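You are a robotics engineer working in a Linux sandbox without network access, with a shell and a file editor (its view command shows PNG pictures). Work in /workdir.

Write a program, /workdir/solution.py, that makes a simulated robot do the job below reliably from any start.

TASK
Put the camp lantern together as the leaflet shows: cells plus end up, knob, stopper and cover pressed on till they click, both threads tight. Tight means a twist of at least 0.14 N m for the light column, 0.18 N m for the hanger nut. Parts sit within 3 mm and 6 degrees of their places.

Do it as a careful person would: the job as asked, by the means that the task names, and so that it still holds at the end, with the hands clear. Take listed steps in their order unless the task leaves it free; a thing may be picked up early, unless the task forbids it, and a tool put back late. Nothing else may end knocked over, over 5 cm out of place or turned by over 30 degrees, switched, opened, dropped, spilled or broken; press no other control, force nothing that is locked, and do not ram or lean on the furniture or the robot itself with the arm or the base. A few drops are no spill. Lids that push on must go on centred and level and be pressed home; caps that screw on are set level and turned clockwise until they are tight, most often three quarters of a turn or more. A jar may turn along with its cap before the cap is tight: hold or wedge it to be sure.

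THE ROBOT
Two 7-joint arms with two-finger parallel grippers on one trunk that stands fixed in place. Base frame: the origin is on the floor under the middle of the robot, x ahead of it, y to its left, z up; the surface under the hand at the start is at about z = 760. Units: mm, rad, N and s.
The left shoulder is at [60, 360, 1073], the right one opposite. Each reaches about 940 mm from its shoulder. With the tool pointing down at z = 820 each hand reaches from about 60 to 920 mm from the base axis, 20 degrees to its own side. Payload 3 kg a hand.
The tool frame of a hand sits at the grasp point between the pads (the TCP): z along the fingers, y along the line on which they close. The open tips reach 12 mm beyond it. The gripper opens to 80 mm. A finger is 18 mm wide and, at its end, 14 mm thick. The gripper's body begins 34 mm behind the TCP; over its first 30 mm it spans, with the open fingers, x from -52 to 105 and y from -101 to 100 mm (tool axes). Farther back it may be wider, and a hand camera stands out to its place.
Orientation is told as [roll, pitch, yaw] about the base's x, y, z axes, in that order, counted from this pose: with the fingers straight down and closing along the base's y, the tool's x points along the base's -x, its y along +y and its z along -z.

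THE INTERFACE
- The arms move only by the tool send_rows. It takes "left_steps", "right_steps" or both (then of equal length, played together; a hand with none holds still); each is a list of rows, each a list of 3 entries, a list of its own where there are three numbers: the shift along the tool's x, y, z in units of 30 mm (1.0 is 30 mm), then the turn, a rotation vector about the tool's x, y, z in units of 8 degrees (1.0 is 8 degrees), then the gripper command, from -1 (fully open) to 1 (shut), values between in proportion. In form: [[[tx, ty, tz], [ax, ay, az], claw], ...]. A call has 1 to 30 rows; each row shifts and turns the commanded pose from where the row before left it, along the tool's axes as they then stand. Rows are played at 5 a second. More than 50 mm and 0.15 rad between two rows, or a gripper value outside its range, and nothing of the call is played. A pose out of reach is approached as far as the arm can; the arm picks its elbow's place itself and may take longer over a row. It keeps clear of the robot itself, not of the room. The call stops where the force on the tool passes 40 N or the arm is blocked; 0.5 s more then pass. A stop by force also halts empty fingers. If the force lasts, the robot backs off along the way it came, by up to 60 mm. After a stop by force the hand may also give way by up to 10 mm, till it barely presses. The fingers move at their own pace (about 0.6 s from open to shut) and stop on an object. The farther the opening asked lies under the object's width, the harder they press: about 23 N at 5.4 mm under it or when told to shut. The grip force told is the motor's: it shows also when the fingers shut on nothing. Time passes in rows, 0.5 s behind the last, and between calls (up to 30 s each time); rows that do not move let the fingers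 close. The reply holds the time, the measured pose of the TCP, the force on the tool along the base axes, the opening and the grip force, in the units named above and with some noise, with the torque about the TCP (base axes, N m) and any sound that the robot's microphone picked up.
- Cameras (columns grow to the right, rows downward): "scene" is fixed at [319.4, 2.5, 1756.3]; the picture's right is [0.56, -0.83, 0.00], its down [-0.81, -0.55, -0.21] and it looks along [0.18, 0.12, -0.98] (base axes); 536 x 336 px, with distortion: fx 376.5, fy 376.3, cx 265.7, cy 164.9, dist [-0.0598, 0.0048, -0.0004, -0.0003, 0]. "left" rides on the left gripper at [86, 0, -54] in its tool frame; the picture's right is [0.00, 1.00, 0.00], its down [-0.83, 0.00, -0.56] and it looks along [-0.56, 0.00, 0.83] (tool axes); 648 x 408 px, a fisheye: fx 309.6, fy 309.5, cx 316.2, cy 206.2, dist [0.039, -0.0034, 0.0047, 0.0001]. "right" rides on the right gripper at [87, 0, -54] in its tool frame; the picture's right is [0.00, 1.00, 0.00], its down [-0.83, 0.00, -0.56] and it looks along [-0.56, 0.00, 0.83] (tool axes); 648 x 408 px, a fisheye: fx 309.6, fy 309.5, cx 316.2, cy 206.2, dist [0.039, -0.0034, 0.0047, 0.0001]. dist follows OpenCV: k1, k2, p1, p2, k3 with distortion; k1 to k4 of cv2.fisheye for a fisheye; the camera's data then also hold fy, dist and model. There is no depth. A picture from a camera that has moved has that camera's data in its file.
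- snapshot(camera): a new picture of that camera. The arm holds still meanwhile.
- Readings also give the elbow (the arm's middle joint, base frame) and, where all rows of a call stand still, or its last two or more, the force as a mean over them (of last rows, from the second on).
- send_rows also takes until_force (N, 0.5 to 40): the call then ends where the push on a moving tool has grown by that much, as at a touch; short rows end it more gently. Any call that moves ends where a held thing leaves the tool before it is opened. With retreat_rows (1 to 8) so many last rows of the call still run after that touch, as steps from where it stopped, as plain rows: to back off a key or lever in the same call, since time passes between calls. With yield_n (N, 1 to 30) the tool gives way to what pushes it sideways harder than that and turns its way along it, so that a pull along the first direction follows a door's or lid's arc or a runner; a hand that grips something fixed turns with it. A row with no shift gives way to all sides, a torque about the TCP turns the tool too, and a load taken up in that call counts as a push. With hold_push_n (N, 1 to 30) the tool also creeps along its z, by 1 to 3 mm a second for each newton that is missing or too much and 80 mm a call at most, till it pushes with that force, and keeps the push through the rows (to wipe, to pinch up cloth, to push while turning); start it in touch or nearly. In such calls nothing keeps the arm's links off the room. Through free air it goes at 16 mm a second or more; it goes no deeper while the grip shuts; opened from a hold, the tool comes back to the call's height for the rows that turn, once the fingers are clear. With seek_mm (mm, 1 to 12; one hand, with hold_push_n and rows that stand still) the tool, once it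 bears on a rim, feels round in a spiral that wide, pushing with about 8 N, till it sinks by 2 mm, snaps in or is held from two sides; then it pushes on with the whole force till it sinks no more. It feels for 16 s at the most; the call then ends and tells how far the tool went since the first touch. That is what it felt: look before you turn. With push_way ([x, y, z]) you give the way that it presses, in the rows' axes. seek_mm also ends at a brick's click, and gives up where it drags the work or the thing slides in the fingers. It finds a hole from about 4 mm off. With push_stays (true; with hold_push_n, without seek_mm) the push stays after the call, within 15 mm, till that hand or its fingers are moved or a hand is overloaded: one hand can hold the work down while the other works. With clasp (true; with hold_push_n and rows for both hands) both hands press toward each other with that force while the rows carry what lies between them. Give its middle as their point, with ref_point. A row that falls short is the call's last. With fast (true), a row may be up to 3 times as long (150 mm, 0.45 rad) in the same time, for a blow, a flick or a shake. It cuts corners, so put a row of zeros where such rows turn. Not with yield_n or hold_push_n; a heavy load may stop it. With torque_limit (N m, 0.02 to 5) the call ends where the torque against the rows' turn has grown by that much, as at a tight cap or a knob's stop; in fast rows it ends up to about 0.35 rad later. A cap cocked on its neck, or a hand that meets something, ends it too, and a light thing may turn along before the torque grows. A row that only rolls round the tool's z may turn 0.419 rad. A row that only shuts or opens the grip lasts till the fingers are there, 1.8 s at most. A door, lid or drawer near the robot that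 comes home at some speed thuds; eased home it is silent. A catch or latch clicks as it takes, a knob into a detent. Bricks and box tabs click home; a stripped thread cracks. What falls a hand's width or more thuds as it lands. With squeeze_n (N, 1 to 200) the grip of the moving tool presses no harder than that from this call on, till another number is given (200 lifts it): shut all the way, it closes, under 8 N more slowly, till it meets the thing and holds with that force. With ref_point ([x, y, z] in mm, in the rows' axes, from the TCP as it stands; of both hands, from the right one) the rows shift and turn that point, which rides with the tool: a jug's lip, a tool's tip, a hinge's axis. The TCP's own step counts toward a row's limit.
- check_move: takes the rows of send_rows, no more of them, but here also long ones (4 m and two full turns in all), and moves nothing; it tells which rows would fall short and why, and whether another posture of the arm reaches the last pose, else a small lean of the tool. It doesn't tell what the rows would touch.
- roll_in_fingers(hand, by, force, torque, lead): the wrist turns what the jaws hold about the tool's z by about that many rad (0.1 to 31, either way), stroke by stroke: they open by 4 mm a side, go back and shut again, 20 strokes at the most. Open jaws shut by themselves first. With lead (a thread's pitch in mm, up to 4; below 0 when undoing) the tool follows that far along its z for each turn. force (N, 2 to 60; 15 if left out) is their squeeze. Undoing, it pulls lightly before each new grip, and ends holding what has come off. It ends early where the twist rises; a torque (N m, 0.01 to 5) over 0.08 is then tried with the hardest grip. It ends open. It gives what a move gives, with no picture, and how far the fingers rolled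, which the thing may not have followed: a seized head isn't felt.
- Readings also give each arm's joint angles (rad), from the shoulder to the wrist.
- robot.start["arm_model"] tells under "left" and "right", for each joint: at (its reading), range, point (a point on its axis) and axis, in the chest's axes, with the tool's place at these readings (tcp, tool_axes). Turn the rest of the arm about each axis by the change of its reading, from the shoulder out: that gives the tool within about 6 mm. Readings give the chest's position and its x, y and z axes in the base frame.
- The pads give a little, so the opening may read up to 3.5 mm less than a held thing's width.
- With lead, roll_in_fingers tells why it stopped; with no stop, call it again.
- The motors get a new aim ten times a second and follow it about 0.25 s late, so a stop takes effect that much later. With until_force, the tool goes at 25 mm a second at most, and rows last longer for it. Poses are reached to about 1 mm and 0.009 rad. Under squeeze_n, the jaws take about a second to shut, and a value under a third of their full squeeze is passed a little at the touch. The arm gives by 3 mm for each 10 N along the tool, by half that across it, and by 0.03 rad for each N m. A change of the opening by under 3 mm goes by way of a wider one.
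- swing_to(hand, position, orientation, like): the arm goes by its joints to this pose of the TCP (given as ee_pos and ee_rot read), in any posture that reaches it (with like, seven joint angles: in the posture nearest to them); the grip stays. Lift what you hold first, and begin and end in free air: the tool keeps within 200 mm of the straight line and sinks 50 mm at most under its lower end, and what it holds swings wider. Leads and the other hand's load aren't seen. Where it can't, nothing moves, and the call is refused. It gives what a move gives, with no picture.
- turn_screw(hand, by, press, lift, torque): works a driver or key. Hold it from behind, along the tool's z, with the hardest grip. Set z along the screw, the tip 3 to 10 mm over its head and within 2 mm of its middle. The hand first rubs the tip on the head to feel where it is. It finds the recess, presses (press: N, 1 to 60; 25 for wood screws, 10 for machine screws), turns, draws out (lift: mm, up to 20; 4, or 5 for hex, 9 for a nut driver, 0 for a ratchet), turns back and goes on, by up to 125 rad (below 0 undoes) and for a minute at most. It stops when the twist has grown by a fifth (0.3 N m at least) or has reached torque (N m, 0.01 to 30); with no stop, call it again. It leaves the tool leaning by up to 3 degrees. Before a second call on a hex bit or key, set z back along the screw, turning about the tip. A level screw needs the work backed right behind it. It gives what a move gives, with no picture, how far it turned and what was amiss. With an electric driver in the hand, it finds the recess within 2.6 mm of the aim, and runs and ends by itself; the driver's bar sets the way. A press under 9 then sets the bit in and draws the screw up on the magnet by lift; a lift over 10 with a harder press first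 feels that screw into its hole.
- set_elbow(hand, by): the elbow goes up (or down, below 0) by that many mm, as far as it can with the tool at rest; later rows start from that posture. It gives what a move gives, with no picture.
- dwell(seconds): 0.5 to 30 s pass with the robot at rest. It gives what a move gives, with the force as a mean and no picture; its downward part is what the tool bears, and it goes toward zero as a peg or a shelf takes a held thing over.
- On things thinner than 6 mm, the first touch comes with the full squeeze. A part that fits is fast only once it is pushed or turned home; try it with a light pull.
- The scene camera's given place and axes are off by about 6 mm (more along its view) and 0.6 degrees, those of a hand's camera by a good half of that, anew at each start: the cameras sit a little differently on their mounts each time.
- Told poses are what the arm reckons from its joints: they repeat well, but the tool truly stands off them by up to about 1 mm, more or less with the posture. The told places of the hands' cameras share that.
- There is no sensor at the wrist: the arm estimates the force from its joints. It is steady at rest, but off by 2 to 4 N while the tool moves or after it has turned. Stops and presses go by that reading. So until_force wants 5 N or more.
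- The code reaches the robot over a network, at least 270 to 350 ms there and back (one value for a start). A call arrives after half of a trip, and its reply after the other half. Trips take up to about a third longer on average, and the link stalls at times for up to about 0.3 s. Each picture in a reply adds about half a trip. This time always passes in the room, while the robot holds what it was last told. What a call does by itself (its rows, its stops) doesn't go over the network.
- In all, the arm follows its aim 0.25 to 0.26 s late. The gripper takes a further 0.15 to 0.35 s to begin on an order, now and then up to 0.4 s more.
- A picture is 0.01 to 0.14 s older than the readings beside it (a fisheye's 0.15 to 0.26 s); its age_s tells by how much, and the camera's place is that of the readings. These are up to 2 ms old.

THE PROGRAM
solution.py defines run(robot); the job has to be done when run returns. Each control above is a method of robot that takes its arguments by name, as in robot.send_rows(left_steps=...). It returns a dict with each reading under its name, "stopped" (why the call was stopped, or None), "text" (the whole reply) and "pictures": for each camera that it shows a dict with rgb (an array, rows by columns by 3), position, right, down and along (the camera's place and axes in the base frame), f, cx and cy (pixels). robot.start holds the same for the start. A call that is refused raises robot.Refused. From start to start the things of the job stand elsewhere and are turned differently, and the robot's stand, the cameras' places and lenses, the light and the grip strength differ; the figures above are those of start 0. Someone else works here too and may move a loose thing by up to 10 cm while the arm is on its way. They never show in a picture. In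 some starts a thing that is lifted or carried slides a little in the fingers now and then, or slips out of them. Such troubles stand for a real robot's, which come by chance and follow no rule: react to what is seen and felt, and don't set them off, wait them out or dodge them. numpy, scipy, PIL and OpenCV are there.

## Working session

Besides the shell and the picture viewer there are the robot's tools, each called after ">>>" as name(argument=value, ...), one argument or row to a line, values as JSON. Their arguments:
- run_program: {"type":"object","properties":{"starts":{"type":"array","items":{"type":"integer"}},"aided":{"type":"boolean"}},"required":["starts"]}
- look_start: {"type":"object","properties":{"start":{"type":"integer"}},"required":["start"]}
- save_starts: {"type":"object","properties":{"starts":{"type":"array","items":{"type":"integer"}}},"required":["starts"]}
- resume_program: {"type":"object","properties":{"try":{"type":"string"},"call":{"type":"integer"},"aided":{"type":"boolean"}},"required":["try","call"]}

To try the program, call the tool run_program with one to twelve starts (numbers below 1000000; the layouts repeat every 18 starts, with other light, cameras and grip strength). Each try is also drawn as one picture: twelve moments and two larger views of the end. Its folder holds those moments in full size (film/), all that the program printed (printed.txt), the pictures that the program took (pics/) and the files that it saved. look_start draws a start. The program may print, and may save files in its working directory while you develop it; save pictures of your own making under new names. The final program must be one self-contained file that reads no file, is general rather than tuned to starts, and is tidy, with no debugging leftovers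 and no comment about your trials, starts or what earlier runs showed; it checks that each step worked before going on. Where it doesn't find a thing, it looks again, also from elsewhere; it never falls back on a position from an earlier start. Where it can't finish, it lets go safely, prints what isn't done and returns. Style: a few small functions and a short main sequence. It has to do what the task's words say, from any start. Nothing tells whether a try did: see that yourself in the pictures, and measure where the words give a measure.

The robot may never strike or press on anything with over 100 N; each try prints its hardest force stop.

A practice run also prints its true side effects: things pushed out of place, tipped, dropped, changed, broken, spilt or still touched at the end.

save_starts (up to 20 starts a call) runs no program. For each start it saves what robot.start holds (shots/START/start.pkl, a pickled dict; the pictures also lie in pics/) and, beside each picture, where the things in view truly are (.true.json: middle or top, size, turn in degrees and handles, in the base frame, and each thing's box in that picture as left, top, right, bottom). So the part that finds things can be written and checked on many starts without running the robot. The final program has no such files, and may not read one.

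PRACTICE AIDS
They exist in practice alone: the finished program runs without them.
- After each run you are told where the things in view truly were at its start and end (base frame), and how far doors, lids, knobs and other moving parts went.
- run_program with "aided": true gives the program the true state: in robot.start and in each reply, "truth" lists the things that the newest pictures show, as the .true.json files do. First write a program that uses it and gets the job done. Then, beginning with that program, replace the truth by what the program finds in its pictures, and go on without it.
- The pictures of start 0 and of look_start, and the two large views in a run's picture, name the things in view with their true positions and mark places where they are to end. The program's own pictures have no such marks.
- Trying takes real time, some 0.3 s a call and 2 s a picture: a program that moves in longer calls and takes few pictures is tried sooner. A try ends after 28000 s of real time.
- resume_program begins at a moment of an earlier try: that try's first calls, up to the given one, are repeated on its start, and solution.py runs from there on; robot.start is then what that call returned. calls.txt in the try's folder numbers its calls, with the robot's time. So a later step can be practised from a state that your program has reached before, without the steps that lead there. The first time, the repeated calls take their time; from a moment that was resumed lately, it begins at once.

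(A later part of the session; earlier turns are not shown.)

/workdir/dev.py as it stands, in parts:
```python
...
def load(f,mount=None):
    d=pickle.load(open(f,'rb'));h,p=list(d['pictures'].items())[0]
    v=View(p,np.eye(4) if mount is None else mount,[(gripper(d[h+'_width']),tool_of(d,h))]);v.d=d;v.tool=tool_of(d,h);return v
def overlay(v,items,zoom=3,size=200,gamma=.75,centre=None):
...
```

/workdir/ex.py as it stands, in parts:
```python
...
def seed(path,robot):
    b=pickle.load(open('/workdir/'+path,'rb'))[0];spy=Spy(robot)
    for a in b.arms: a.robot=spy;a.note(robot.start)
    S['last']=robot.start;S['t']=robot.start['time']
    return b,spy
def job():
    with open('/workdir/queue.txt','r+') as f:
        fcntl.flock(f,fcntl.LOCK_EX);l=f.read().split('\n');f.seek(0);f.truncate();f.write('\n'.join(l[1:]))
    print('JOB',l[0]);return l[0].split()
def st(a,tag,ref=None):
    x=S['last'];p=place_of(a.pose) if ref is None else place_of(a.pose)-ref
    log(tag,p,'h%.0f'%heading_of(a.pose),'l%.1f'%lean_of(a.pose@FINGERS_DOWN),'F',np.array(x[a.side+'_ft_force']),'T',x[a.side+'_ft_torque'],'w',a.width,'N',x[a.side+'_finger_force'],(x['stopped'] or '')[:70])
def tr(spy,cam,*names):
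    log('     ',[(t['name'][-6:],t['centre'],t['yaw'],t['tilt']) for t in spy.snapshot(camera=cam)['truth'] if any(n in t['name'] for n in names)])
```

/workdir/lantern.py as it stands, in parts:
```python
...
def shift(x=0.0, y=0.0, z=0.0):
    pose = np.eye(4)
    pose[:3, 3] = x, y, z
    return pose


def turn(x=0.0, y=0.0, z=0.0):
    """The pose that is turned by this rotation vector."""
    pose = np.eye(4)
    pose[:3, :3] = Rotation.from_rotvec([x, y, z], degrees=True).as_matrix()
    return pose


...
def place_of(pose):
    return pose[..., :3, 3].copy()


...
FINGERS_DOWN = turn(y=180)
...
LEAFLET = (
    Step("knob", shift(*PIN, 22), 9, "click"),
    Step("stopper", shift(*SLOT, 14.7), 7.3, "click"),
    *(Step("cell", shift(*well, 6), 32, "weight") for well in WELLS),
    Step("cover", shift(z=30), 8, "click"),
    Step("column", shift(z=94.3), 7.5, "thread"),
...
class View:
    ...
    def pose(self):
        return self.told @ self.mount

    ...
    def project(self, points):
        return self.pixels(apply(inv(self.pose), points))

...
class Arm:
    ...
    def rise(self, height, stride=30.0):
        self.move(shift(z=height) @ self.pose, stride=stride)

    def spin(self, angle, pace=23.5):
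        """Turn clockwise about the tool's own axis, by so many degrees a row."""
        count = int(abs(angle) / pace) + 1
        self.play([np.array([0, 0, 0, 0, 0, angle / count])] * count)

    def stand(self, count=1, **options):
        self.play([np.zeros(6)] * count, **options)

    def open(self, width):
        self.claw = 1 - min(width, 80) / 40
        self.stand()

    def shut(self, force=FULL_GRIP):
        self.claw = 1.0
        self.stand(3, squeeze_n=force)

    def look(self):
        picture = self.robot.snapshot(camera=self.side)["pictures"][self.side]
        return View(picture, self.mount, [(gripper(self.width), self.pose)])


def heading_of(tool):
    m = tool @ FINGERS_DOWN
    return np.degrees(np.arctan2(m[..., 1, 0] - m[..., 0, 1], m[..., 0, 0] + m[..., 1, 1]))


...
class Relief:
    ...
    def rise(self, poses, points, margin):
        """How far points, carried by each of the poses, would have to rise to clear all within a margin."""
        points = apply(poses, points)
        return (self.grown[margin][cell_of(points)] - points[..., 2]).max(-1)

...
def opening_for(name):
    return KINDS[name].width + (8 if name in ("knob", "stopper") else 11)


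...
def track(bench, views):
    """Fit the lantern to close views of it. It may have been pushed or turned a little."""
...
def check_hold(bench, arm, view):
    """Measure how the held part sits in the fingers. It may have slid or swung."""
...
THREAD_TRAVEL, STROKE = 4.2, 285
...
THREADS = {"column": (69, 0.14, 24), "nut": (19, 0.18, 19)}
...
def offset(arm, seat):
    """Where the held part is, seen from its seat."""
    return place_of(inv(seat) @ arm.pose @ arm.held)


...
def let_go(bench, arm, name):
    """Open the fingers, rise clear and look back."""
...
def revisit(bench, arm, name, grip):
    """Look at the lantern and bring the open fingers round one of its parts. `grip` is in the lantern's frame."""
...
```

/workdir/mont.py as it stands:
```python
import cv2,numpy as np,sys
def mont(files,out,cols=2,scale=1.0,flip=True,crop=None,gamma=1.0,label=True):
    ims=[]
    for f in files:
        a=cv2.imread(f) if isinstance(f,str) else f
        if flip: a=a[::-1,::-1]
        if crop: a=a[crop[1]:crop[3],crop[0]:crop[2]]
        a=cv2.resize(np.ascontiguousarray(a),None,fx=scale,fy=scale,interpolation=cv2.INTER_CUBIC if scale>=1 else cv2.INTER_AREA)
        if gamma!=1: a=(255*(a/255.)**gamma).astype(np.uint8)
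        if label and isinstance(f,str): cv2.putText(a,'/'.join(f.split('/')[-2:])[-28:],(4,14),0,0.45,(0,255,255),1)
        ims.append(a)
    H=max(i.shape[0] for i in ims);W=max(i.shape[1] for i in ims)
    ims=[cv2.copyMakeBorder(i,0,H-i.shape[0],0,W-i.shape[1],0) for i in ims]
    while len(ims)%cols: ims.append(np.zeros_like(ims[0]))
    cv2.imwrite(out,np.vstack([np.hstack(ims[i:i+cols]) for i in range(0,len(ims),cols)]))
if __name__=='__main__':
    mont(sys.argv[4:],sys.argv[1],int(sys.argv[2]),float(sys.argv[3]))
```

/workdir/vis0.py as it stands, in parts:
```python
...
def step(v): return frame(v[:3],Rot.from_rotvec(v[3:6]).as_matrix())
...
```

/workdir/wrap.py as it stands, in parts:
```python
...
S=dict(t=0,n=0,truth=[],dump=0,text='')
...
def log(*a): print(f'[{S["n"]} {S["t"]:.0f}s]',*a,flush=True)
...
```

```bash
cd /workdir && cat ex.py t9.py; sed -n 1,60p dev.py; grep -n "" runs/035_start53/printed.txt | sed -n '/step 11 rod: rod \[ 692.2/,/Trouble: the rod/p' | cut -c1-150 | head -70
```

```text
"""experiment helpers for resumed runs"""
import sys,pickle,os,fcntl; sys.path.insert(0,'/workdir')
import wrap
from wrap import *
import lantern as L
def seed(path,robot):
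    b=pickle.load(open('/workdir/'+path,'rb'))[0];spy=Spy(robot)
    for a in b.arms: a.robot=spy;a.note(robot.start)
    S['last']=robot.start;S['t']=robot.start['time']
    return b,spy
def job():
    with open('/workdir/queue.txt','r+') as f:
        fcntl.flock(f,fcntl.LOCK_EX);l=f.read().split('\n');f.seek(0);f.truncate();f.write('\n'.join(l[1:]))
    print('JOB',l[0]);return l[0].split()
def st(a,tag,ref=None):
    x=S['last'];p=place_of(a.pose) if ref is None else place_of(a.pose)-ref
    log(tag,p,'h%.0f'%heading_of(a.pose),'l%.1f'%lean_of(a.pose@FINGERS_DOWN),'F',np.array(x[a.side+'_ft_force']),'T',x[a.side+'_ft_torque'],'w',a.width,'N',x[a.side+'_finger_force'],(x['stopped'] or '')[:70])
def tr(spy,cam,*names):
    log('     ',[(t['name'][-6:],t['centre'],t['yaw'],t['tilt']) for t in spy.snapshot(camera=cam)['truth'] if any(n in t['name'] for n in names)])
from dev import *
import wrap,time,itertools
wrap.dump=lambda *a:0
for f in ('runs/034_start21/d0044_around_cell.pkl','runs/034_start33/d0044_around_cell.pkl','runs/034_start25/d0044_around_stopper.pkl'):
  for close in (0,1):
    b,p,vs=pickle.load(open(f,'rb'))
    p.pose=straightened(p.shape,p.pose);print(p.pose[2,:3])
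    if close: L.measure(b,p,vs)
    if p.name=='cell':
        b.loose=[q for q in b.loose if q is p or q.name not in('cell','knob','stopper')];b.count_in(5)
    else: b.loose=[q for q in b.loose if q.name!='knob'];b.count_in(1)
    for k in range(4):
        plan=L.next_move(b,LEAFLET[b.done]);print('      grip',step_of(plan.grip).round(),'tool lean %.0f -> %.0f'%(lean_of(plan.part.pose@plan.grip@FINGERS_DOWN),lean_of(plan.goal@plan.grip@FINGERS_DOWN)))
        if norm(place_of(plan.goal-b.lantern.pose@LEAFLET[b.done].seat))<1: break
        plan.part.pose=straightened(plan.part.shape,plan.goal)
import pickle,sys
from lantern import *
import lantern as L
from mont import mont
np.set_printoptions(suppress=True,precision=2,linewidth=200)
def tool_of(d,h):
    T=shift(*d[h+'_ee_pos']);T[:3,:3]=Rotation.from_euler('xyz',d[h+'_ee_rot']).as_matrix()@FINGERS_DOWN[:3,:3];return T
def load(f,mount=None):
    d=pickle.load(open(f,'rb'));h,p=list(d['pictures'].items())[0]
    v=View(p,np.eye(4) if mount is None else mount,[(gripper(d[h+'_width']),tool_of(d,h))]);v.d=d;v.tool=tool_of(d,h);return v
def overlay(v,items,zoom=3,size=200,gamma=.75,centre=None):
    ms=[mark_edges(v,s,T,2) for s,T in items]
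    c=np.vstack([m.pixels for m in ms]) if centre is None else np.array([centre])
    c=(c.min(0)+c.max(0))/2 if len(c) else v.centre
    o=c-size/2
    im=cv2.warpAffine(v.rgb,np.array([[zoom,0,-o[0]*zoom],[0,zoom,-o[1]*zoom]],float),(int(size*zoom),int(size*zoom)),flags=cv2.INTER_CUBIC)
    im=np.ascontiguousarray((255*(im.clip(0,255)/255)**gamma).astype(np.uint8)[...,::-1])
    for m in ms:
        if not len(m.points): continue
        off,w=nearest_edges(m,2)
        for p,a,b in zip(m.pixels,off,w):
            cv2.circle(im,tuple(np.rint((p-o)*zoom).astype(int)),1,(0,255,0) if abs(a)<.7 and b>.4 else (0,0,255),-1)
    return im
def pp(T): return f'{np.round(T[:3,3],1)} yaw {bearing(T[:2,0]):.1f} lean {lean_of(T):.1f}'
def tune(name,shape,pose,views,dims):
    """dims: list of (label, fn(shape,delta)->shape); prints best delta"""
    out=[]
    for lab,fn in dims:
        ds=np.arange(-3,3.01,.25);sc=[]
        for d in ds:
            s=0
            for v in views:
                m=mark_edges(v,fn(shape,d),pose,1)
                if len(m.points):
                    g=m.strength[:,len(m.offsets)//2];s+=(g/(g+25)).sum()/len(g)
            sc.append(s)
        sc=np.array(sc);out.append('%s %+.2f (%.3f)'%(lab,ds[sc.argmax()],(sc.max()-np.median(sc))/len(views)))
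    print('  ',name,'; '.join(out))
def ed(*mods):
    def fn(shape,d):
        S=[list(shape.solids),list(shape.rims)]
        for grp,i,fields in mods:
            s=S[grp][i];S[grp][i]=s._replace(**{f:getattr(s,f)+d for f in fields.split()})
        return Shape(tuple(S[0]),tuple(S[1]))
    return fn
from scipy.spatial import cKDTree
def fitdims(make,p0,sets,free_mount=False,prior=2.0,iters=6):
    """sets: list of [pose, views, spread]; make(**p)->Shape"""
    p=dict(p0);keys=list(p)
    for it in range(iters):
        S=make(**p);rows=[];n=len(keys)+6*len(sets);reach=3 if it<2 else 2
        for k,(T,vs,sp) in enumerate(sets):
            for v in vs:
                m=mark_edges(v,S,T,reach)
                if not len(m.points): continue
                J=np.zeros((len(m.points),n));J[:,len(keys)+6*k:len(keys)+6*k+6]=drift(m,T,T);eye=apply(inv(T),place_of(v.pose))
                for j,key in enumerate(keys):
                    q=dict(p);q[key]+=.05;P,W=edges(make(**q),eye);d,i=cKDTree(np.c_[P,abs(W)*3]).query(np.c_[m.points,abs(edges(S,eye)[1][cKDTree(edges(S,eye)[0]).query(m.points)[1]])*3])
                    J[:,j]=np.where(d<.12,((v.project(apply(T,P[i]))-m.pixels)*m.normals).sum(1)/.05,0)
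                rows.append((J,*nearest_edges(m,reach)))
269:[576 1037s] === step 11 rod: rod [ 692.2 -196.7  766. ] y0.0 l0.0 right tilt 0 -> [636.8  97.  841.9] y-122.5 l0.0 cost 2.3 (0s)
270:[581 1052s]   measure rod [ 692.1 -196.5  766.2] y0.0 l0.0 moved [-0.1  0.2  0.2 -0.  -0.   0. ] ev 0.30 
271:[584 1057s]   feel 9 free short [-1.1 -0.5 -0.8] F [ 0.8 -0.2  0.3]
272:[588 1066s]   hold rod tip moved [-0.7  0.4 -0.6] turn [-0.  -0.5 -0. ] sup 0.89 w 9.3 
273:[588 1066s]   track [676.6  71.9 767.2] y-77.3 l0.0 moved [ 0.2  0.5  1.3 -0.   0.   0.2] sup 0.80 
274:[590 1073s]   feel 9 free short [1.1 0.  0.2] F [1.3 1.1 2.6]
275:[591 1073s]   hold rod tip moved [-0.1  0.3  0.2] turn [-0.  -0.1 -0. ] sup 0.87 w 9.3 
276:[591 1073s]   track [676.9  72.  767.2] y-77.2 l0.0 moved [-0.   0.3  0.1 -0.   0.   0.1] sup 0.73 
277:[595 1078s]   lined [-0.1 -0.1 14. ]
278:[596 1080s]   feel 5 TOUCH short [-0.3  0.1 12.7] F [0.3 0.1 0.6]
279:[597 1080s]   hold rod tip moved [-0.9  0.2 -0.4] turn [ 0.  -0.6 -0. ] sup 0.87 w 9.1 
280:[597 1080s]   track [677.   72.2 767.8] y-77.2 l0.0 moved [-0.2  0.1  0.6 -0.  -0.  -0. ] sup 0.70 
281:[602 1086s]   lined [-0.7 -0.8 14.2]
282:[603 1087s]   feel 5 TOUCH short [ 0.1  0.5 12.4] F [0.7 0.8 0.5]
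283:[608 1093s]   lined [-0.5 -0.2 13.6]
284:[609 1094s]   feel 5 TOUCH short [ 0.5  0.1 12.4] F [ 0.2 -0.2  0.6]
285:[614 1099s]   lined [ 0.6 -0.4 13.2]
286:[615 1101s]   feel 5 TOUCH short [-0.5  0.1 12.7] F [0.1 0.4 0. ]
287:[620 1106s]   lined [-0.3 -0.6 13.1]
288:[621 1107s]   feel 5 TOUCH short [-0.9 -0.1 12.6] F [ 0.2 -0.5  0.5]
289:[622 1107s]   hold rod tip moved [-0.3 -0.  -0.1] turn [ 0.1 -0.3 -0. ] sup 0.87 w 9.1 
290:[622 1107s]   track [676.9  72.3 768. ] y-77.2 l0.0 moved [-0.1 -0.   0.2 -0.  -0.   0. ] sup 0.69 
291:[627 1114s]   lined [ 0.5  0.2 13.2]
292:[628 1115s]   feel 5 TOUCH short [ 0.6 -0.4 12.6] F [-0.1 -0.1  0.2]
293:[630 1117s]   lined [-0.3 -0.  16.1]
294:[631 1119s]   feel 5 TOUCH short [-0.5  0.5 12.4] F [-0.5  0.7  1.3]
295:[636 1124s]   lined [-0.  -0.7 13.5]
296:[637 1126s]   feel 5 TOUCH short [ 0.1  0.5 12.6] F [-0.1 -0.1  1.1]
297:[642 1131s]   lined [ 0.1  0.6 14.3]
298:[643 1132s]   feel 5 TOUCH short [ 0.1 -0.1 12.7] F [0.6 0.1 0.5]
299:[644 1132s]   hold rod tip moved [-0.5 -0.5  0.2] turn [ 0.2 -0.4  0. ] sup 0.88 w 9.1 
300:[644 1132s]   track [677.   72.2 767.9] y-77.3 l0.0 moved [ 0.1  0.  -0.1 -0.   0.  -0. ] sup 0.68 
301:[649 1139s]   lined [ 0.   0.3 14.1]
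302:[650 1140s]   feel 5 TOUCH short [ 1.  -0.3 12.7] F [ 0.1 -0.3  0.6]
303:[653 1144s]   lined [ 0.2 -0.2 15.3]
304:[654 1145s]   feel 5 TOUCH short [ 0.3 -0.4 12.4] F [0.3 0.1 1.2]
305:[658 1149s]   lined [-0.1 -0.3 14.6]
306:[659 1151s]   feel 5 TOUCH short [ 0.1  0.4 12.7] F [0.4 0.1 0.4]
307:[664 1156s]   lined [ 0.6 -0.4 13.5]
308:[665 1158s]   feel 5 TOUCH short [-0.4 -0.3 12.4] F [ 0.5 -0.4  0. ]
309:[666 1158s]   hold rod tip moved [ 0.5  0.1 -0.1] turn [ 0.   0.3 -0. ] sup 0.90 w 9.1 
310:[666 1158s]   track [676.9  72.1 767.9] y-77.3 l0.0 moved [ 0.1 -0.1 -0.  -0.  -0.  -0. ] sup 0.68 
311:[671 1164s]   lined [ 0.1  0.2 13.9]
312:[672 1165s]   feel 5 TOUCH short [ 0.3 -0.1 13. ] F [0.1 0.  0.6]
313:[674 1168s]   lined [ 0.3  0.  16.3]
314:[675 1169s]   feel 5 TOUCH short [ 0.2 -0.  12.9] F [0.1 1.  0.8]
315:[679 1173s]   lined [-0.2  0.1 14.5]
316:[680 1175s]   feel 5 TOUCH short [ 0.4  0.2 12.6] F [ 0.5 -0.2  0.9]
317:[685 1180s]   lined [ 0.3 -0.2 13.4]
318:[686 1182s]   feel 5 TOUCH short [ 0.1 -0.  12.7] F [0.  0.1 0.2]
319:[687 1182s]   hold rod tip moved [0.6 0.  0. ] turn [ 0.   0.4 -0. ] sup 0.90 w 9.1 
320:[687 1182s]   track [676.9  72.2 767.9] y-77.3 l0.0 moved [-0.   0.1 -0.  -0.   0.   0. ] sup 0.69 
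321:[691 1187s]   lined [-0.3  0.  14.3]
322:[692 1188s]   feel 5 TOUCH short [-0.2  1.1 12.7] F [0.1 0.2 0.6]
323:Trouble: the rod does not go in.
```

```bash
cd /workdir && ls runs/035_start53/d059* runs/035_start53/d06[0-4]*; cat > t10.py <<'E'
from dev import *
import wrap,glob
ims=[]
for f in sys.argv[1:]:
    b,a,v=pickle.load(open(f,'rb'))
    L.check_hold(b,a,v);L.track(b,[v])
    P=a.pose@a.held
    c=v.project(place_of(P)[None])[0]
    v.screens=v.screens[:-1]
    ims.append(overlay(v,[(a.part.shape,P),(b.lantern.shape,b.lantern.pose)],zoom=9,size=56,centre=c))
    ims.append(overlay(v,[(a.part.shape,P),(b.lantern.shape,b.lantern.pose)],zoom=1.4,size=360,centre=c))
mont(ims,'v/a.png',4)
E
python t10.py runs/035_start53/d0591_hold_rod.pkl runs/035_start53/d0597_hold_rod.pkl runs/035_start53/d0644_hold_rod.pkl  runs/035_start53/d0687_hold_rod.pkl
```

```text
runs/035_start53/d0591_hold_rod.pkl
runs/035_start53/d0591_track.pkl
runs/035_start53/d0597_hold_rod.pkl
runs/035_start53/d0597_track.pkl
runs/035_start53/d0622_hold_rod.pkl
runs/035_start53/d0622_track.pkl
runs/035_start53/d0644_hold_rod.pkl
runs/035_start53/d0644_track.pkl
[0 0s]   hold rod tip moved [-0.1  0.3  0.2] turn [-0.  -0.1 -0. ] sup 0.87 w 9.3 
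[0 0s]   track [677.1  72.1 767.7] y-77.3 l0.0 moved [-0.1  0.5  0.5 -0.   0.   0. ] sup 0.70 
[0 0s]   hold rod tip moved [-0.9  0.2 -0.4] turn [ 0.  -0.6 -0. ] sup 0.87 w 9.1 
[0 0s]   track [676.9  72.3 768. ] y-77.2 l0.0 moved [-0.3  0.   0.7 -0.  -0.   0. ] sup 0.69 
[0 0s]   hold rod tip moved [-0.5 -0.5  0.2] turn [ 0.2 -0.4  0. ] sup 0.88 w 9.1 
[0 0s]   track [676.9  72.1 767.9] y-77.3 l0.0 moved [ 0.2 -0.1 -0.1 -0.   0.  -0.1] sup 0.68 
[0 0s]   hold rod tip moved [0.6 0.  0. ] turn [ 0.   0.4 -0. ] sup 0.90 w 9.1 
[0 0s]   track [677.   72.3 767.8] y-77.3 l0.0 moved [-0.1  0.2 -0.  -0.   0.  -0. ] sup 0.69 
```

View /workdir/v/a.png

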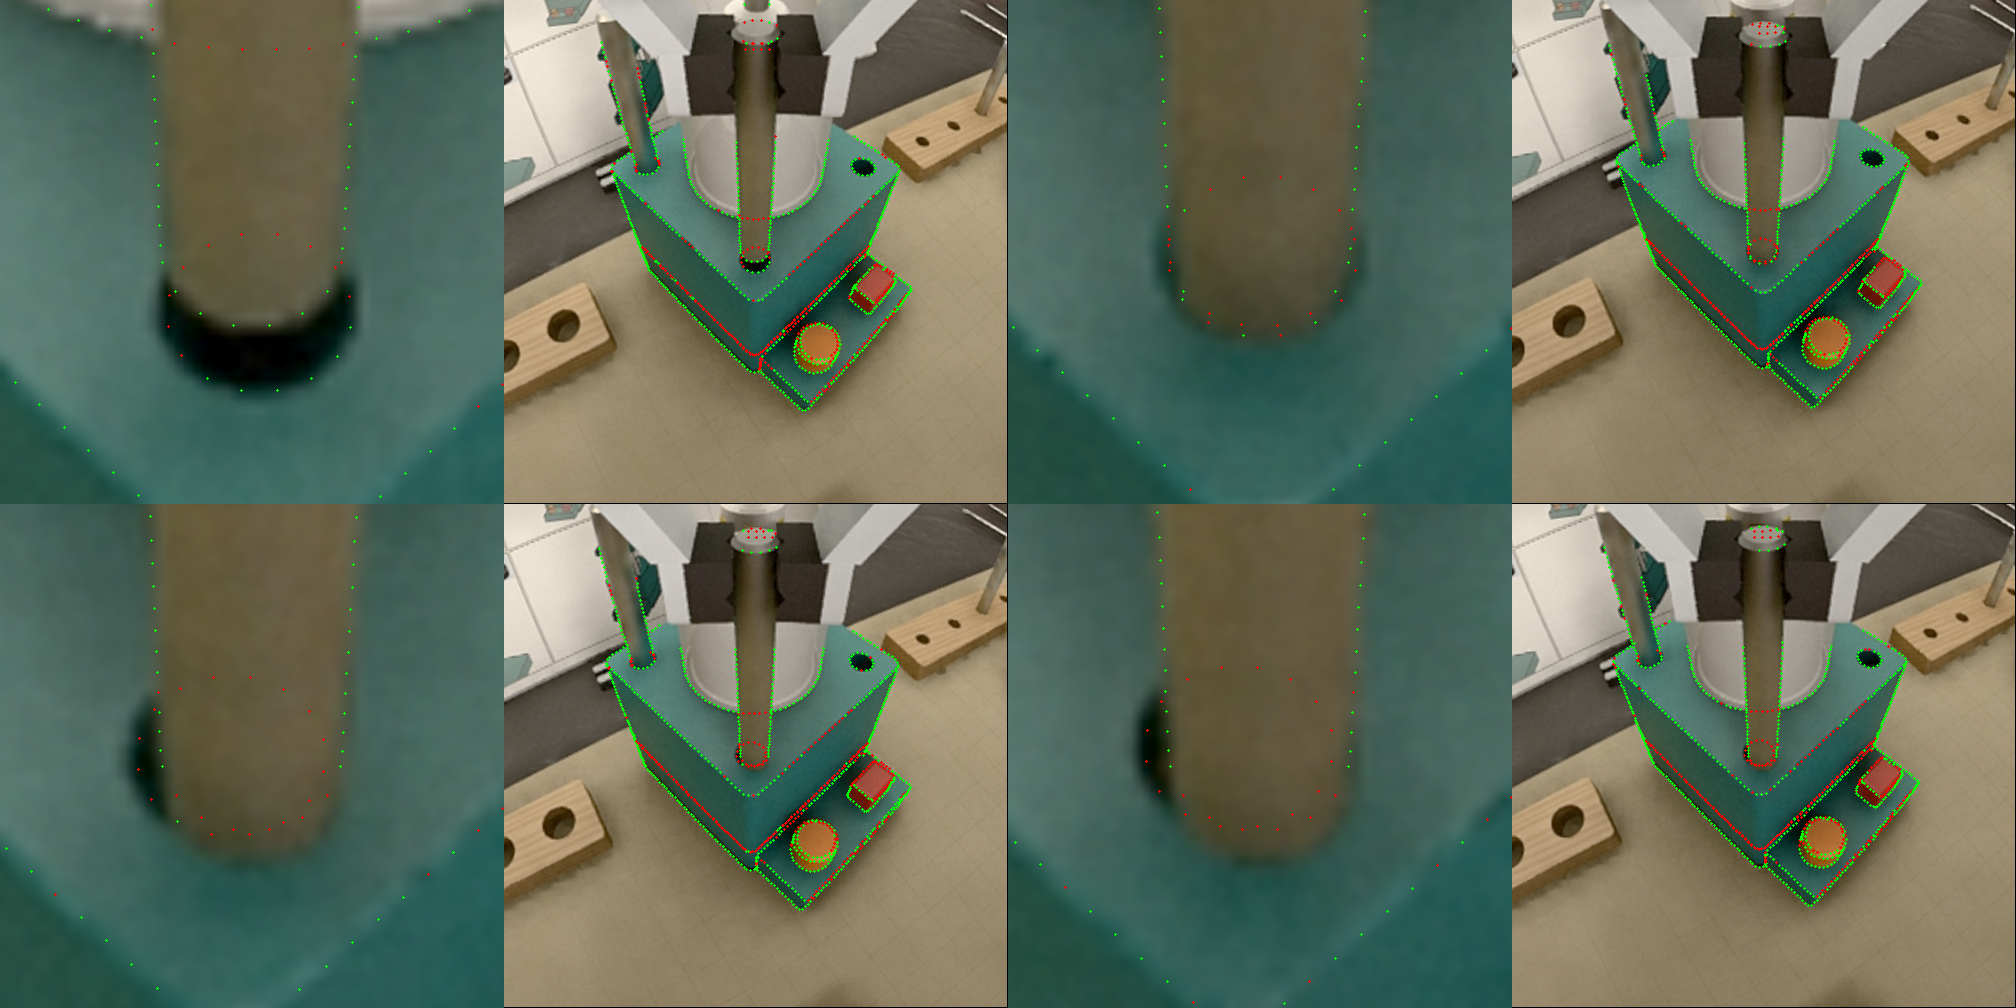

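```bash
cd /workdir && grep -n "" runs/035_start39/printed.txt | sed -n '/step 0 knob/,/step 1/p' | cut -c1-150 | head -34; grep -n "" runs/035_start53/printed.txt | sed -n '/step 1 stopper: stopper \[441/,/Trouble/p' | cut -c1-150 | head -36;  grep -n "" runs/035_start39/printed.txt | sed -n '/step 12 rod/,/Trouble/p' | cut -c1-150 | head -16
cat > solution.py <<'E'
import sys; sys.path.insert(0,'/workdir')
from ex import *
def run(robot):
    path,f,w=job()
    b,spy=seed(path,robot);a=b.working;step=LEAFLET[b.done]
    v=a.look();L.check_hold(b,a,v);L.track(b,[v])
    seat=b.lantern.pose@step.seat
    st(a,'before');log(offset(a,seat))
    a.stand(2,hold_push_n=float(f),seek_mm=float(w),push_way=(-a.pose[2,:3]).tolist())
    st(a,'after');log(offset(a,seat));print(S['text'][:700])
    v=a.look();L.check_hold(b,a,v);L.track(b,[v])
    log(offset(a,b.lantern.pose@step.seat))
E
echo "runs/035_start53/d0591_hold_rod.pkl 6 3" > queue.txt
```

```text
22:[35 94s] === step 0 knob: knob [ 396.8 -121.3  766. ] y0.0 l0.0 left tilt 0 -> [585.6  46.2 788. ] y-82.1 l0.0 cost 1.8 (0s)
23:[39 133s]   measure knob [ 397.4 -121.7  765.7] y0.0 l0.0 moved [ 0.5 -0.4 -0.3 -0.  -0.  -0. ] ev 0.27 
24:[42 138s]   feel 9 free short [-0.5 -0.9  0.7] F [ 0.5  1.1 -2.1]
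25:[46 145s]   hold knob tip moved [-0.1  0.7 -0.1] turn [-0.1 -0.1 -0. ] sup 0.81 w 19.0 
26:[46 145s]   track [599.6 110.9 765.6] y8.0 l0.0 moved [ 0.8 -0.9 -0.4  0.   0.   0.1] sup 0.85 
27:[48 149s]   feel 9 free short [0.7 0.6 0.2] F [0.5 1.2 0.2]
28:[49 149s]   hold knob tip moved [-0.1 -0.  -0.2] turn [-0.  -0.1  0. ] sup 0.83 w 19.0 
29:[49 149s]   track [599.6 110.8 765.5] y8.0 l0.0 moved [-0.1 -0.  -0.1  0.   0.   0. ] sup 0.83 
30:[52 152s]   lined [ 0.3 -0.  11. ]
31:[53 154s]   feel 5 TOUCH short [-0.1 -0.1  6.3] F [-2.  -1.4 -1.5]
32:[54 154s]   hold knob tip moved [0.  0.3 0.2] turn [-0.1 -0.  -0. ] sup 0.75 w 19.0 
33:[54 154s]   track [599.6 110.8 765.3] y7.9 l0.0 moved [ 0.   0.  -0.2  0.  -0.  -0.1] sup 0.75 
34:[57 158s]   lined [ 0.1  0.  10.8]
35:[58 159s]   feel 5 TOUCH short [ 0.  -0.2  7.1] F [1.3 0.  0.5]
36:[63 165s]   lined [ 0.7 -0.1  9.6]
37:[64 166s]   feel 5 TOUCH short [-0.1 -0.4  7.1] F [ 1.2  1.4 -0.1]
38:[66 168s]   lined [-0.1 -0.1 12.3]
39:[67 170s]   feel 5 TOUCH short [-0.2 -0.6  7.1] F [-0.2 -1.   1.1]
40:[71 174s]   lined [ 0.1 -0.2 11.4]
41:[72 176s]   feel 5 TOUCH short [-0.8 -0.3  6.7] F [-0.1  0.   0.8]
42:[73 176s]   hold knob tip moved [-0.3 -0.1 -0.1] turn [ 0.  -0.9  0. ] sup 0.86 w 19.0 
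43:[73 176s]   track [599.7 111.5 765.3] y7.7 l0.0 moved [ 0.2  0.6  0.1  0.  -0.  -0.2] sup 0.80 
44:[78 181s]   lined [ 0.1 -0.6  9. ]
45:[79 183s]   feel 5 TOUCH short [-0.1 -0.1  7.1] F [ 0.1 -1.3 -2.3]
46:[81 185s]   lined [ 0.   0.2 13. ]
47:[82 187s]   feel 5 TOUCH short [ 0.  -0.6  7.6] F [0.3 0.2 1.2]
48:[85 190s]   lined [ 0.2  0.2 12. ]
49:[86 191s]   feel 5 TOUCH short [-0.1 -0.6  7.4] F [-2.5 -1.8  1.5]
50:[91 196s]   lined [-0.5 -0.6 10.8]
51:[92 198s]   feel 5 TOUCH short [-0.4  0.5  7. ] F [-0.5 -0.2  0.3]
52:[93 198s]   hold knob tip moved [ 0.  -0.  -0.4] turn [0.  0.1 0. ] sup 0.80 w 19.0 
53:[93 198s]   track [599.6 111.7 765.3] y7.7 l0.0 moved [-0.1  0.2 -0.   0.  -0.   0.1] sup 0.62 
54:[95 201s]   lined [-0.2 -0.1 12.6]
55:[96 202s]   feel 5 TOUCH short [-0.3 -1.   8. ] F [-1.1  0.2  0.2]
46:[80 197s] === step 1 stopper: stopper [441.   44.6 766. ] y132.8 l0.0 left tilt 0 -> [628.8  22.3 780.7] y112.9 l0.0 cost 3.1 (0s)
47:[84 206s]   measure stopper [440.6  44.2 766. ] y132.7 l0.0 moved [-0.   0.6  0.   0.   0.  -0.1] ev 0.31 
48:[87 212s]   feel 9 free short [ 0.1 -0.8  0.5] F [ 0.1 -1.6  1.1]
49:[91 219s]   hold stopper tip moved [-0.1 -0.  -0.3] turn [-0.  -0.1  0. ] sup 0.42 w 19.2 
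50:[91 219s]   track [678.4  67.  765.8] y-67.2 l0.0 moved [ 0.   0.  -0.2 -0.   0.  -0.1] sup 0.88 
51:[93 223s]   feel 9 free short [-0.1  0.1 -0.2] F [-2.3  2.7  0.6]
52:[94 223s]   hold stopper tip moved [-2.1 -0.1  1. ] turn [ 0.  -0.2 -0. ] sup 0.55 w 19.2 
53:[94 223s]   track [678.3  67.1 765.9] y-67.1 l0.0 moved [-0.1 -0.   0.1 -0.   0.   0. ] sup 0.84 
54:[95 225s]   lined [-0.2 -0.2 10.9]
55:[96 226s]   feel 5 TOUCH short [ 0.5 -0.5  5.5] F [-0.8  1.8  0.9]
56:[97 226s]   hold stopper tip moved [-0.1 -0.   0. ] turn [ 0.  -0.1 -0. ] sup 0.43 w 19.2 
57:[97 226s]   track [678.3  67.1 766. ] y-67.2 l0.0 moved [ 0.  -0.   0.1 -0.   0.  -0. ] sup 0.81 
58:[102 232s]   lined [-0.6 -0.   8. ]
59:[103 234s]   feel 5 TOUCH short [ 0.1 -0.   5.5] F [-0.2  0.2  1.6]
60:[108 239s]   lined [ 0.8 -0.1  9. ]
61:[109 241s]   feel 5 TOUCH short [0.2 0.2 5.5] F [1.3 0.5 0.3]
62:[113 245s]   lined [-0.1 -0.3  9.1]
63:[114 247s]   feel 5 TOUCH short [ 0.4 -0.7  5.4] F [-1.5  0.7  1.6]
64:[118 251s]   lined [ 0.1 -0.2  8.6]
65:[119 253s]   feel 5 TOUCH short [ 0.5 -0.4  5.5] F [ 0.3 -0.9  0. ]
66:[120 253s]   hold stopper tip moved [-2.7 -0.   1.9] turn [ 0.  -1.9  0. ] sup 0.43 w 19.2 
67:[120 253s]   track [678.3  67.1 765.9] y-67.1 l0.0 moved [ 0.  -0.  -0.2 -0.   0.   0. ] sup 0.80 
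68:[125 259s]   lined [ 0.1 -0.6  6.8]
69:[126 260s]   feel 5 TOUCH short [0.6 0.8 3.6] F [0.1 0.8 0.1]
70:[127 262s]   feel 8 TOUCH short [ 0.2 -0.8  3.6] F [-1.2 -0.6  1.6]
71:[132 267s]   lined [-0.2 -0.7  6.7]
72:[133 268s]   feel 5 TOUCH short [0.  0.6 3.7] F [ 1.9 -0.5  0.3]
73:[134 270s]   feel 8 TOUCH short [ 0.6 -0.5  3.5] F [0.  0.4 2.4]
74:[139 276s]   lined [ 1.1 -0.8  7. ]
75:[140 277s]   feel 5 TOUCH short [-0.8  0.2  3.8] F [-0.7  3.3  2.1]
76:[141 278s]   feel 8 TOUCH short [ 0.3 -0.8  3.4] F [-1.4 -0.7  2.2]
77:[146 284s]   lined [-0.2  0.3  6.6]
78:[147 286s]   feel 5 TOUCH short [ 0.4 -0.2  3.4] F [ 0.3 -0.2  0.6]
79:[148 287s]   feel 8 free short [ 0.1 -0.7  3.1] F [0.8 1.6 5.2]
80:[149 287s]   hold stopper tip moved [ 0.1 -0.  -0.3] turn [-0.   0.1  0. ] sup 0.45 w 19.2 
81:[149 287s]   track [678.3  67.  765.8] y-67.1 l0.0 moved [ 0.1 -0.  -0.1 -0.   0.  -0. ] sup 0.81 
258:[548 943s] === step 12 rod: rod [ 641.8 -108.5  766. ] y0.0 l0.0 right tilt 0 -> [633.7  85.3 842.6] y64.2 l0.1 cost 1.3 (0s)
259:[552 951s]   measure rod [ 641.4 -108.6  766. ] y0.0 l0.0 moved [-0.3 -0.1  0.  -0.  -0.   0. ] ev 0.28 
260:[555 957s]   feel 9 free short [-0.6  0.   0.3] F [0.4 0.  1.5]
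261:[559 963s]   hold rod tip moved [-1.   0.1 -0.4] turn [ 0.1 -0.7  0. ] sup 0.84 w 9.0 
262:[559 963s]   track [598.7 115.6 766.8] y4.7 l0.1 moved [ 0.2 -0.3  0.2  0.  -0.   0.5] sup 0.74 
263:[561 971s]   feel 9 free short [-1.1  0.5 -1.4] F [-1.6  1.   1. ]
264:[562 971s]   hold rod tip moved [-0.1  0.1 -0.2] turn [ 0.1 -0.1 -0. ] sup 0.79 w 9.0 
265:[562 971s]   track [598.6 115.5 766.9] y4.4 l0.1 moved [-0.1 -0.1  0.   0.  -0.  -0.3] sup 0.70 
266:[565 975s]   lined [ 0.  -0.2 14.5]
267:[566 976s]   feel 5 TOUCH short [ 0.6 -1.  12.8] F [-0.3  0.9  2. ]
268:[567 976s]   hold rod tip moved [-0.7 -0.1 -0.2] turn [ 0.1 -0.5  0. ] sup 0.79 w 9.0 
269:[567 976s]   track [598.5 115.5 766.7] y4.3 l0.2 moved [-0.1  0.  -0.1  0.  -0.  -0.1] sup 0.66 
270:[569 980s]   lined [ 0.2  0.1 16. ]
271:[570 981s]   feel 5 TOUCH short [-0.6  0.5 12.1] F [-1.7  1.1 -0.6]
272:[575 986s]   lined [ 0.7 -0.2 13.3]
273:[576 987s]   feel 5 TOUCH short [ 0.4  0.7 13.2] F [ 0.1  3.7 -0.4]
```

>>> resume_program(
  try="035_start53",
  call=595,
)

```text
start 53: the program ran to its end; ended at 1085 s after 3 calls; force stops 0; side effects: lantern rod is still touched; picture: runs/036_start53/film.png
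truly, at the start (base frame, mm): lantern base middle [664.0, 61.0, 785.0], turned -67.0 degrees; purple cell middle [667.0, 330.0, 799.0], turned 90.0 degrees; purple cell middle [692.0, 259.0, 799.0], turned -90.0 degrees; purple cell middle [692.0, 221.0, 799.0], turned -90.0 degrees; purple cell middle [692.0, 183.0, 799.0], turned -90.0 degrees; frosted globe middle [451.0, -29.0, 803.0], turned 115.0 degrees; guard rod middle [692.0, -83.0, 808.0], turned -90.0 degrees; guard rod middle [692.0, -121.0, 808.0], turned -90.0 degrees; guard rod middle [692.0, -159.0, 808.0], turned -90.0 degrees; guard rod middle [692.0, -197.0, 808.0], turned -90.0 degrees; lantern roof middle [587.0, -175.0, 778.0], turned -90.0 degrees; dimmer knob middle [445.0, -138.0, 774.0], turned -170.0 degrees; port stopper middle [441.0, 44.0, 776.0], turned 132.0 degrees; battery cover middle [494.0, 352.0, 802.0], turned 142.0 degrees; light column middle [514.0, 43.0, 813.0], turned -33.0 degrees; hanger nut middle [512.0, -257.0, 783.0], turned -40.0 degrees
truly, at the end (base frame, mm): lantern base middle [661.0, 68.0, 785.0], turned -77.0 degrees; purple cell middle [702.0, 55.0, 805.0], turned -58.0 degrees; purple cell middle [652.0, 87.0, 805.0], turned -152.0 degrees; purple cell middle [661.0, 46.0, 805.0], turned 116.0 degrees; purple cell middle [692.0, 97.0, 805.0], turned -77.0 degrees; frosted globe middle [676.0, 71.0, 891.0], turned 127.0 degrees; guard rod middle [716.0, 46.0, 885.0], turned 177.0 degrees; guard rod middle [702.0, 111.0, 885.0], turned -138.0 degrees; guard rod middle [692.0, -159.0, 808.0], turned -90.0 degrees; guard rod middle [637.0, 96.0, 885.0], turned 148.0 degrees; lantern roof middle [587.0, -175.0, 778.0], turned -90.0 degrees; dimmer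 knob middle [610.0, 79.0, 796.0], turned 158.0 degrees; port stopper middle [620.0, 36.0, 792.0], turned 102.0 degrees; battery cover middle [676.0, 71.0, 832.0], turned 103.0 degrees; light column middle [676.0, 71.0, 907.0], turned 175.0 degrees; hanger nut middle [512.0, -257.0, 783.0], turned -40.0 degrees
JOB runs/035_start53/d0591_hold_rod.pkl 6 3
[1 1078s]   hold rod tip moved [-0.1  0.6 -0.1] turn [-0.1 -0.1 -0. ] sup 0.86 w 9.1 
[1 1078s]   track [676.8  72.3 767.9] y-77.3 l0.0 moved [-0.4  0.3  0.7 -0.  -0.   0. ] sup 0.68 
[1 1078s] before [636.1  96.7 935.3] h-32 l0.8 F [1.1 0.3 1.5] T [-0.1, 0.1, 0.0] w 9.1 N 26.0 
[1 1078s] [-0.2 -0.1 13.7]
[2 1084s]    STOPPED stopped in row 2 (right hand): it sank and bears again, or is held from two sides; the commanded pose is now the measured one
[2 1084s] after [636.4  96.3 921.2] h-32 l0.7 F [1.6 1.2 1.9] T [-0.13, 0.07, 0.11] w 9.1 N 25.9 stopped in row 2 (right hand): it sank and bears again, or is held fro
[2 1084s] [ 0.3  1.  -0.4]
time: 1083.9
left_ee_pos: [328.5, 558.9, 1098.6]
left_ee_rot: [0.0, -0.002, -0.002]
left_ft_force: [2.6, -2.9, 0.2]
left_mean force: [3.1, -2.61, -0.67]
left_ft_torque: [0.27, 0.33, 0.18]
left_width: 79.8
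left_finger_force: 0.0
left_joint angles: [-0.815, -0.714, 0.154, 2.644, 0.108, 1.206, -0.738]
left_elbow: [-31.0, 246.1, 1364.9]
right_ee_pos: [636.4, 96.3, 921.2]
right_ee_rot: [0.011, 0.005, -0.562]
right_ft_force: [1.6, 1.2, 1.9]
right_mean force: [1.22, 0.42, 5.82]
right_ft_torque: [-0.13, 0.07, 0.11]
right_width: 9.1
right_finger_force: 25.9
right_joint angles: [0.527, 0.744, 0.19, 1.37, -0.14, 1.031, 1.3]
right_elbow: [287.9, -208.8, 1251.0]
right joints allow a turn about the tool's
[3 1084s]   hold rod tip moved [-2.2 -0.2 -1.2] turn [ 0.1 -3.1  0. ] sup 0.78 w 9.1 
[3 1084s]   track [677.1  71.9 767.5] y-77.2 l0.0 moved [ 0.4  0.2 -0.4 -0.  -0.   0.1] sup 0.67 
[3 1084s] [1.5 2.3 1.2]
```

```bash
cd /workdir && cat solution.py; ls runs/035_start39/d0049* runs/035_start53/d0094* runs/035_start39/d0562*
cat > queue.txt <<'E'
runs/035_start39/d0049_hold_knob.pkl 6 3
runs/035_start53/d0094_hold_stopper.pkl 6 4
runs/035_start39/d0562_hold_rod.pkl 6 3
E
sed -i 's/print(S\[.text.\]\[:700\])/print(S["text"][-300:])/' solution.py
```

```text
import sys; sys.path.insert(0,'/workdir')
from ex import *
def run(robot):
    path,f,w=job()
    b,spy=seed(path,robot);a=b.working;step=LEAFLET[b.done]
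    v=a.look();L.check_hold(b,a,v);L.track(b,[v])
    seat=b.lantern.pose@step.seat
    st(a,'before');log(offset(a,seat))
    a.stand(2,hold_push_n=float(f),seek_mm=float(w),push_way=(-a.pose[2,:3]).tolist())
    st(a,'after');log(offset(a,seat));print(S['text'][:700])
    v=a.look();L.check_hold(b,a,v);L.track(b,[v])
    log(offset(a,b.lantern.pose@step.seat))
runs/035_start39/d0049_hold_knob.pkl
runs/035_start39/d0049_track.pkl
runs/035_start39/d0562_hold_rod.pkl
runs/035_start39/d0562_track.pkl
runs/035_start53/d0094_hold_stopper.pkl
runs/035_start53/d0094_track.pkl
```

>>> resume_program(
  try="035_start39",
  call=52,
)

```text
start 39: the program ran to its end; ended at 157 s after 3 calls; force stops 0; side effects: lantern knob is still touched; picture: runs/037_start39/film.png
truly, at the start (base frame, mm): lantern base middle [601.0, 95.0, 785.0], turned 8.0 degrees; purple cell middle [642.0, 347.0, 799.0], turned -90.0 degrees; purple cell middle [642.0, 309.0, 799.0], turned -90.0 degrees; purple cell middle [686.0, 234.0, 799.0], turned 135.0 degrees; purple cell middle [727.0, 102.0, 778.0], turned 113.0 degrees; frosted globe middle [364.0, 54.0, 802.0], turned -156.0 degrees; guard rod middle [642.0, -33.0, 808.0], turned -90.0 degrees; guard rod middle [642.0, -71.0, 808.0], turned -90.0 degrees; guard rod middle [642.0, -109.0, 808.0], turned -90.0 degrees; guard rod middle [642.0, -147.0, 808.0], turned -90.0 degrees; lantern roof middle [508.0, -219.0, 778.0], turned -90.0 degrees; dimmer knob middle [397.0, -122.0, 774.0], turned 2.0 degrees; port stopper middle [544.0, -2.0, 776.0], turned -78.0 degrees; battery cover middle [500.0, 357.0, 802.0], turned 93.0 degrees; light column middle [463.0, -16.0, 813.0], turned -110.0 degrees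; hanger nut middle [561.0, -78.0, 783.0], turned 166.0 degrees
truly, at the end (base frame, mm): lantern base middle [601.0, 95.0, 785.0], turned 8.0 degrees; purple cell middle [642.0, 347.0, 799.0], turned -90.0 degrees; purple cell middle [642.0, 309.0, 799.0], turned -90.0 degrees; purple cell middle [686.0, 234.0, 799.0], turned 135.0 degrees; purple cell middle [727.0, 102.0, 778.0], turned 113.0 degrees; frosted globe middle [364.0, 54.0, 802.0], turned -156.0 degrees; guard rod middle [642.0, -33.0, 808.0], turned -90.0 degrees; guard rod middle [642.0, -71.0, 808.0], turned -90.0 degrees; guard rod middle [642.0, -109.0, 808.0], turned -90.0 degrees; guard rod middle [642.0, -147.0, 808.0], turned -90.0 degrees; lantern roof middle [508.0, -219.0, 778.0], turned -90.0 degrees; dimmer knob middle [586.0, 46.0, 796.0], turned -79.0 degrees; port stopper middle [544.0, -2.0, 776.0], turned -78.0 degrees; battery cover middle [500.0, 357.0, 802.0], turned 93.0 degrees; light column middle [463.0, -16.0, 813.0], turned -110.0 degrees; hanger nut middle [561.0, -78.0, 783.0], turned 166.0 degrees
JOB runs/035_start39/d0049_hold_knob.pkl 6 3
[1 152s]   hold knob tip moved [ 1.8  0.2 -0.9] turn [-0.  -0.1  0. ] sup 0.89 w 19.0 
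[1 152s]   track [599.6 111.  765.3] y8.0 l0.0 moved [-0.   0.2 -0.3  0.  -0.   0.1] sup 0.84 
[1 152s] before [586.   45.3 818.4] h-82 l0.4 F [0.3 1.2 0.9] T [-0.13, 0.12, -0.05] w 19.0 N 42.2 
[1 152s] [ 0.2  1.2 11.7]
[2 156s]    HEARD snap
[2 156s]    STOPPED stopped in row 2 (left hand): it sank and bears again, or is held from two sides; the commanded pose is now the measured one
[2 156s] after [585.6  45.3 807.7] h-82 l0.4 F [-0.7  0.4  1.7] T [-0.16, 0.06, -0.01] w 19.0 N 42.2 stopped in row 2 (left hand): it sank and bears again, or is held from
[2 156s] [-0.2  1.3  1. ]
491]
the left tool went since the first touch: [-0.2, 0.1, -0.8]
chest position: [0.0, 0.1, 1073.0]
chest axes: [[1.0, 0.0, 0.0], [0.0, 1.0, 0.0], [0.0, 0.0, 1.0]]
heard: snap
stopped in row 2 (left hand): it sank and bears again, or is held from two sides; the commanded pose is now the measured one
[3 156s]   hold knob tip moved [-0.1  0.  -0.4] turn [-0.  0.  0.] sup 0.66 w 19.0 
[3 156s]   track [599.7 111.3 765.5] y7.8 l0.0 moved [ 0.1  0.3  0.2  0.  -0.  -0.2] sup 0.77 
[3 156s] [-0.1  0.9  1.2]
```

>>> resume_program(
  try="035_start53",
  call=95,
)

```text
start 53: the program ran to its end; ended at 231 s after 3 calls; force stops 0; side effects: lantern stopper is still touched; picture: runs/038_start53/film.png
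truly, at the start (base frame, mm): lantern base middle [664.0, 61.0, 785.0], turned -67.0 degrees; purple cell middle [667.0, 330.0, 799.0], turned 90.0 degrees; purple cell middle [692.0, 259.0, 799.0], turned -90.0 degrees; purple cell middle [692.0, 221.0, 799.0], turned -90.0 degrees; purple cell middle [692.0, 183.0, 799.0], turned -90.0 degrees; frosted globe middle [451.0, -29.0, 803.0], turned 115.0 degrees; guard rod middle [692.0, -83.0, 808.0], turned -90.0 degrees; guard rod middle [692.0, -121.0, 808.0], turned -90.0 degrees; guard rod middle [692.0, -159.0, 808.0], turned -90.0 degrees; guard rod middle [692.0, -197.0, 808.0], turned -90.0 degrees; lantern roof middle [587.0, -175.0, 778.0], turned -90.0 degrees; dimmer knob middle [445.0, -138.0, 774.0], turned -170.0 degrees; port stopper middle [441.0, 44.0, 776.0], turned 132.0 degrees; battery cover middle [494.0, 352.0, 802.0], turned 142.0 degrees; light column middle [514.0, 43.0, 813.0], turned -33.0 degrees; hanger nut middle [512.0, -257.0, 783.0], turned -40.0 degrees
truly, at the end (base frame, mm): lantern base middle [664.0, 61.0, 785.0], turned -67.0 degrees; purple cell middle [667.0, 330.0, 799.0], turned 90.0 degrees; purple cell middle [692.0, 259.0, 799.0], turned -90.0 degrees; purple cell middle [692.0, 221.0, 799.0], turned -90.0 degrees; frosted globe middle [586.0, 252.0, 803.0], turned 115.0 degrees; guard rod middle [692.0, -83.0, 808.0], turned -90.0 degrees; guard rod middle [692.0, -121.0, 808.0], turned -90.0 degrees; guard rod middle [692.0, -159.0, 808.0], turned -90.0 degrees; guard rod middle [692.0, -197.0, 808.0], turned -90.0 degrees; lantern roof middle [587.0, -175.0, 778.0], turned -90.0 degrees; dimmer knob middle [612.0, 63.0, 796.0], turned 168.0 degrees; port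 stopper middle [629.0, 22.0, 792.0], turned 113.0 degrees; battery cover middle [494.0, 352.0, 802.0], turned 142.0 degrees; light column middle [514.0, 43.0, 813.0], turned -33.0 degrees; hanger nut middle [512.0, -257.0, 783.0], turned -40.0 degrees; beige kit board middle [582.0, 50.0, 771.0], turned -90.0 degrees
JOB runs/035_start53/d0094_hold_stopper.pkl 6 4
[1 225s]   hold stopper tip moved [-2.2  0.   1. ] turn [ 0.  -0.2 -0. ] sup 0.56 w 19.2 
[1 225s]   track [678.3  67.1 765.9] y-67.2 l0.0 moved [-0.  -0.   0.1 -0.  -0.   0. ] sup 0.82 
[1 225s] before [630.7  22.9 813.7] h-157 l0.5 F [-0.4  0.7  0.2] T [0.08, -0.16, 0.12] w 19.2 N 25.7 
[1 225s] [ 0.1  0.2 10.9]
[2 230s]    HEARD snap
[2 230s]    STOPPED stopped in row 2 (left hand): it sank and bears again, or is held from two sides; the commanded pose is now the measured one
[2 230s] after [628.6  22.1 802. ] h-157 l0.2 F [-2.1  1.8  0. ] T [-0.23, -0.3, 0.14] w 19.2 N 25.9 stopped in row 2 (left hand): it sank and bears again, or is held from
[2 230s] [ 0.1 -2.2 -0.8]
2]
the left tool went since the first touch: [-2.2, -0.6, -6.4]
chest position: [-0.0, 0.2, 1072.9]
chest axes: [[1.0, 0.0, 0.0], [0.0, 1.0, 0.0], [0.0, 0.0, 1.0]]
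heard: snap
stopped in row 2 (left hand): it sank and bears again, or is held from two sides; the commanded pose is now the measured one
[3 230s]   hold stopper tip moved [-0. -0.  0.] turn [-0. -0.  0.] sup 0.30 w 19.2 
[3 230s]   track [678.1  67.1 765.9] y-67.2 l0.0 moved [-0.1 -0.2 -0.  -0.   0.  -0.1] sup 0.78 
[3 230s] [ 0.3 -1.9 -0.8]
```

```bash
cd /workdir; cat > solution.py <<'E'
import sys; sys.path.insert(0,'/workdir')
from ex import *
def run(robot):
    b,spy=seed('runs/035_start53/d0820_screw.pkl',robot)
    step = LEAFLET[b.done - 1]
    (height, needed, force), (a, grip) = THREADS[step.name], b.grips[step.name]
    L.revisit(b, a, step.name, step.seat @ shift(z=height) @ turn(z=heading_of(grip)) @ FINGERS_DOWN)
    T=lambda:tr(spy,a.side,'nut','base','cover','roof')
    def reach_back(wrist):
        a.open(opening_for(step.name))
        a.spin(a.wrist - wrist)
    T();st(a,'start')
    for _ in range(4):
        reach_back(145);st(a,'back');a.shut(4.5);st(a,'shut');a.spin(STROKE);st(a,'spun');T()
    reach_back(60)
    for _ in range(6): a.spin(3.9);st(a,'idle');
    print(S['last'][a.side+'_joint angles']);print(S['text'])
    a.shut(4.5);a.shut(force);st(a,'firm');T()
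    a.rise(-0.8);st(a,'sunk')
    for k in range(16):
        a.spin(3.9);st(a,'load')
        if k%4==3: T()
    print(S['last'][a.side+'_joint angles'])
    x=spy.dwell(seconds=3);print(x['text'])
    L.let_go(b,a,'nut');T()
E
```

```text
(no output)
```

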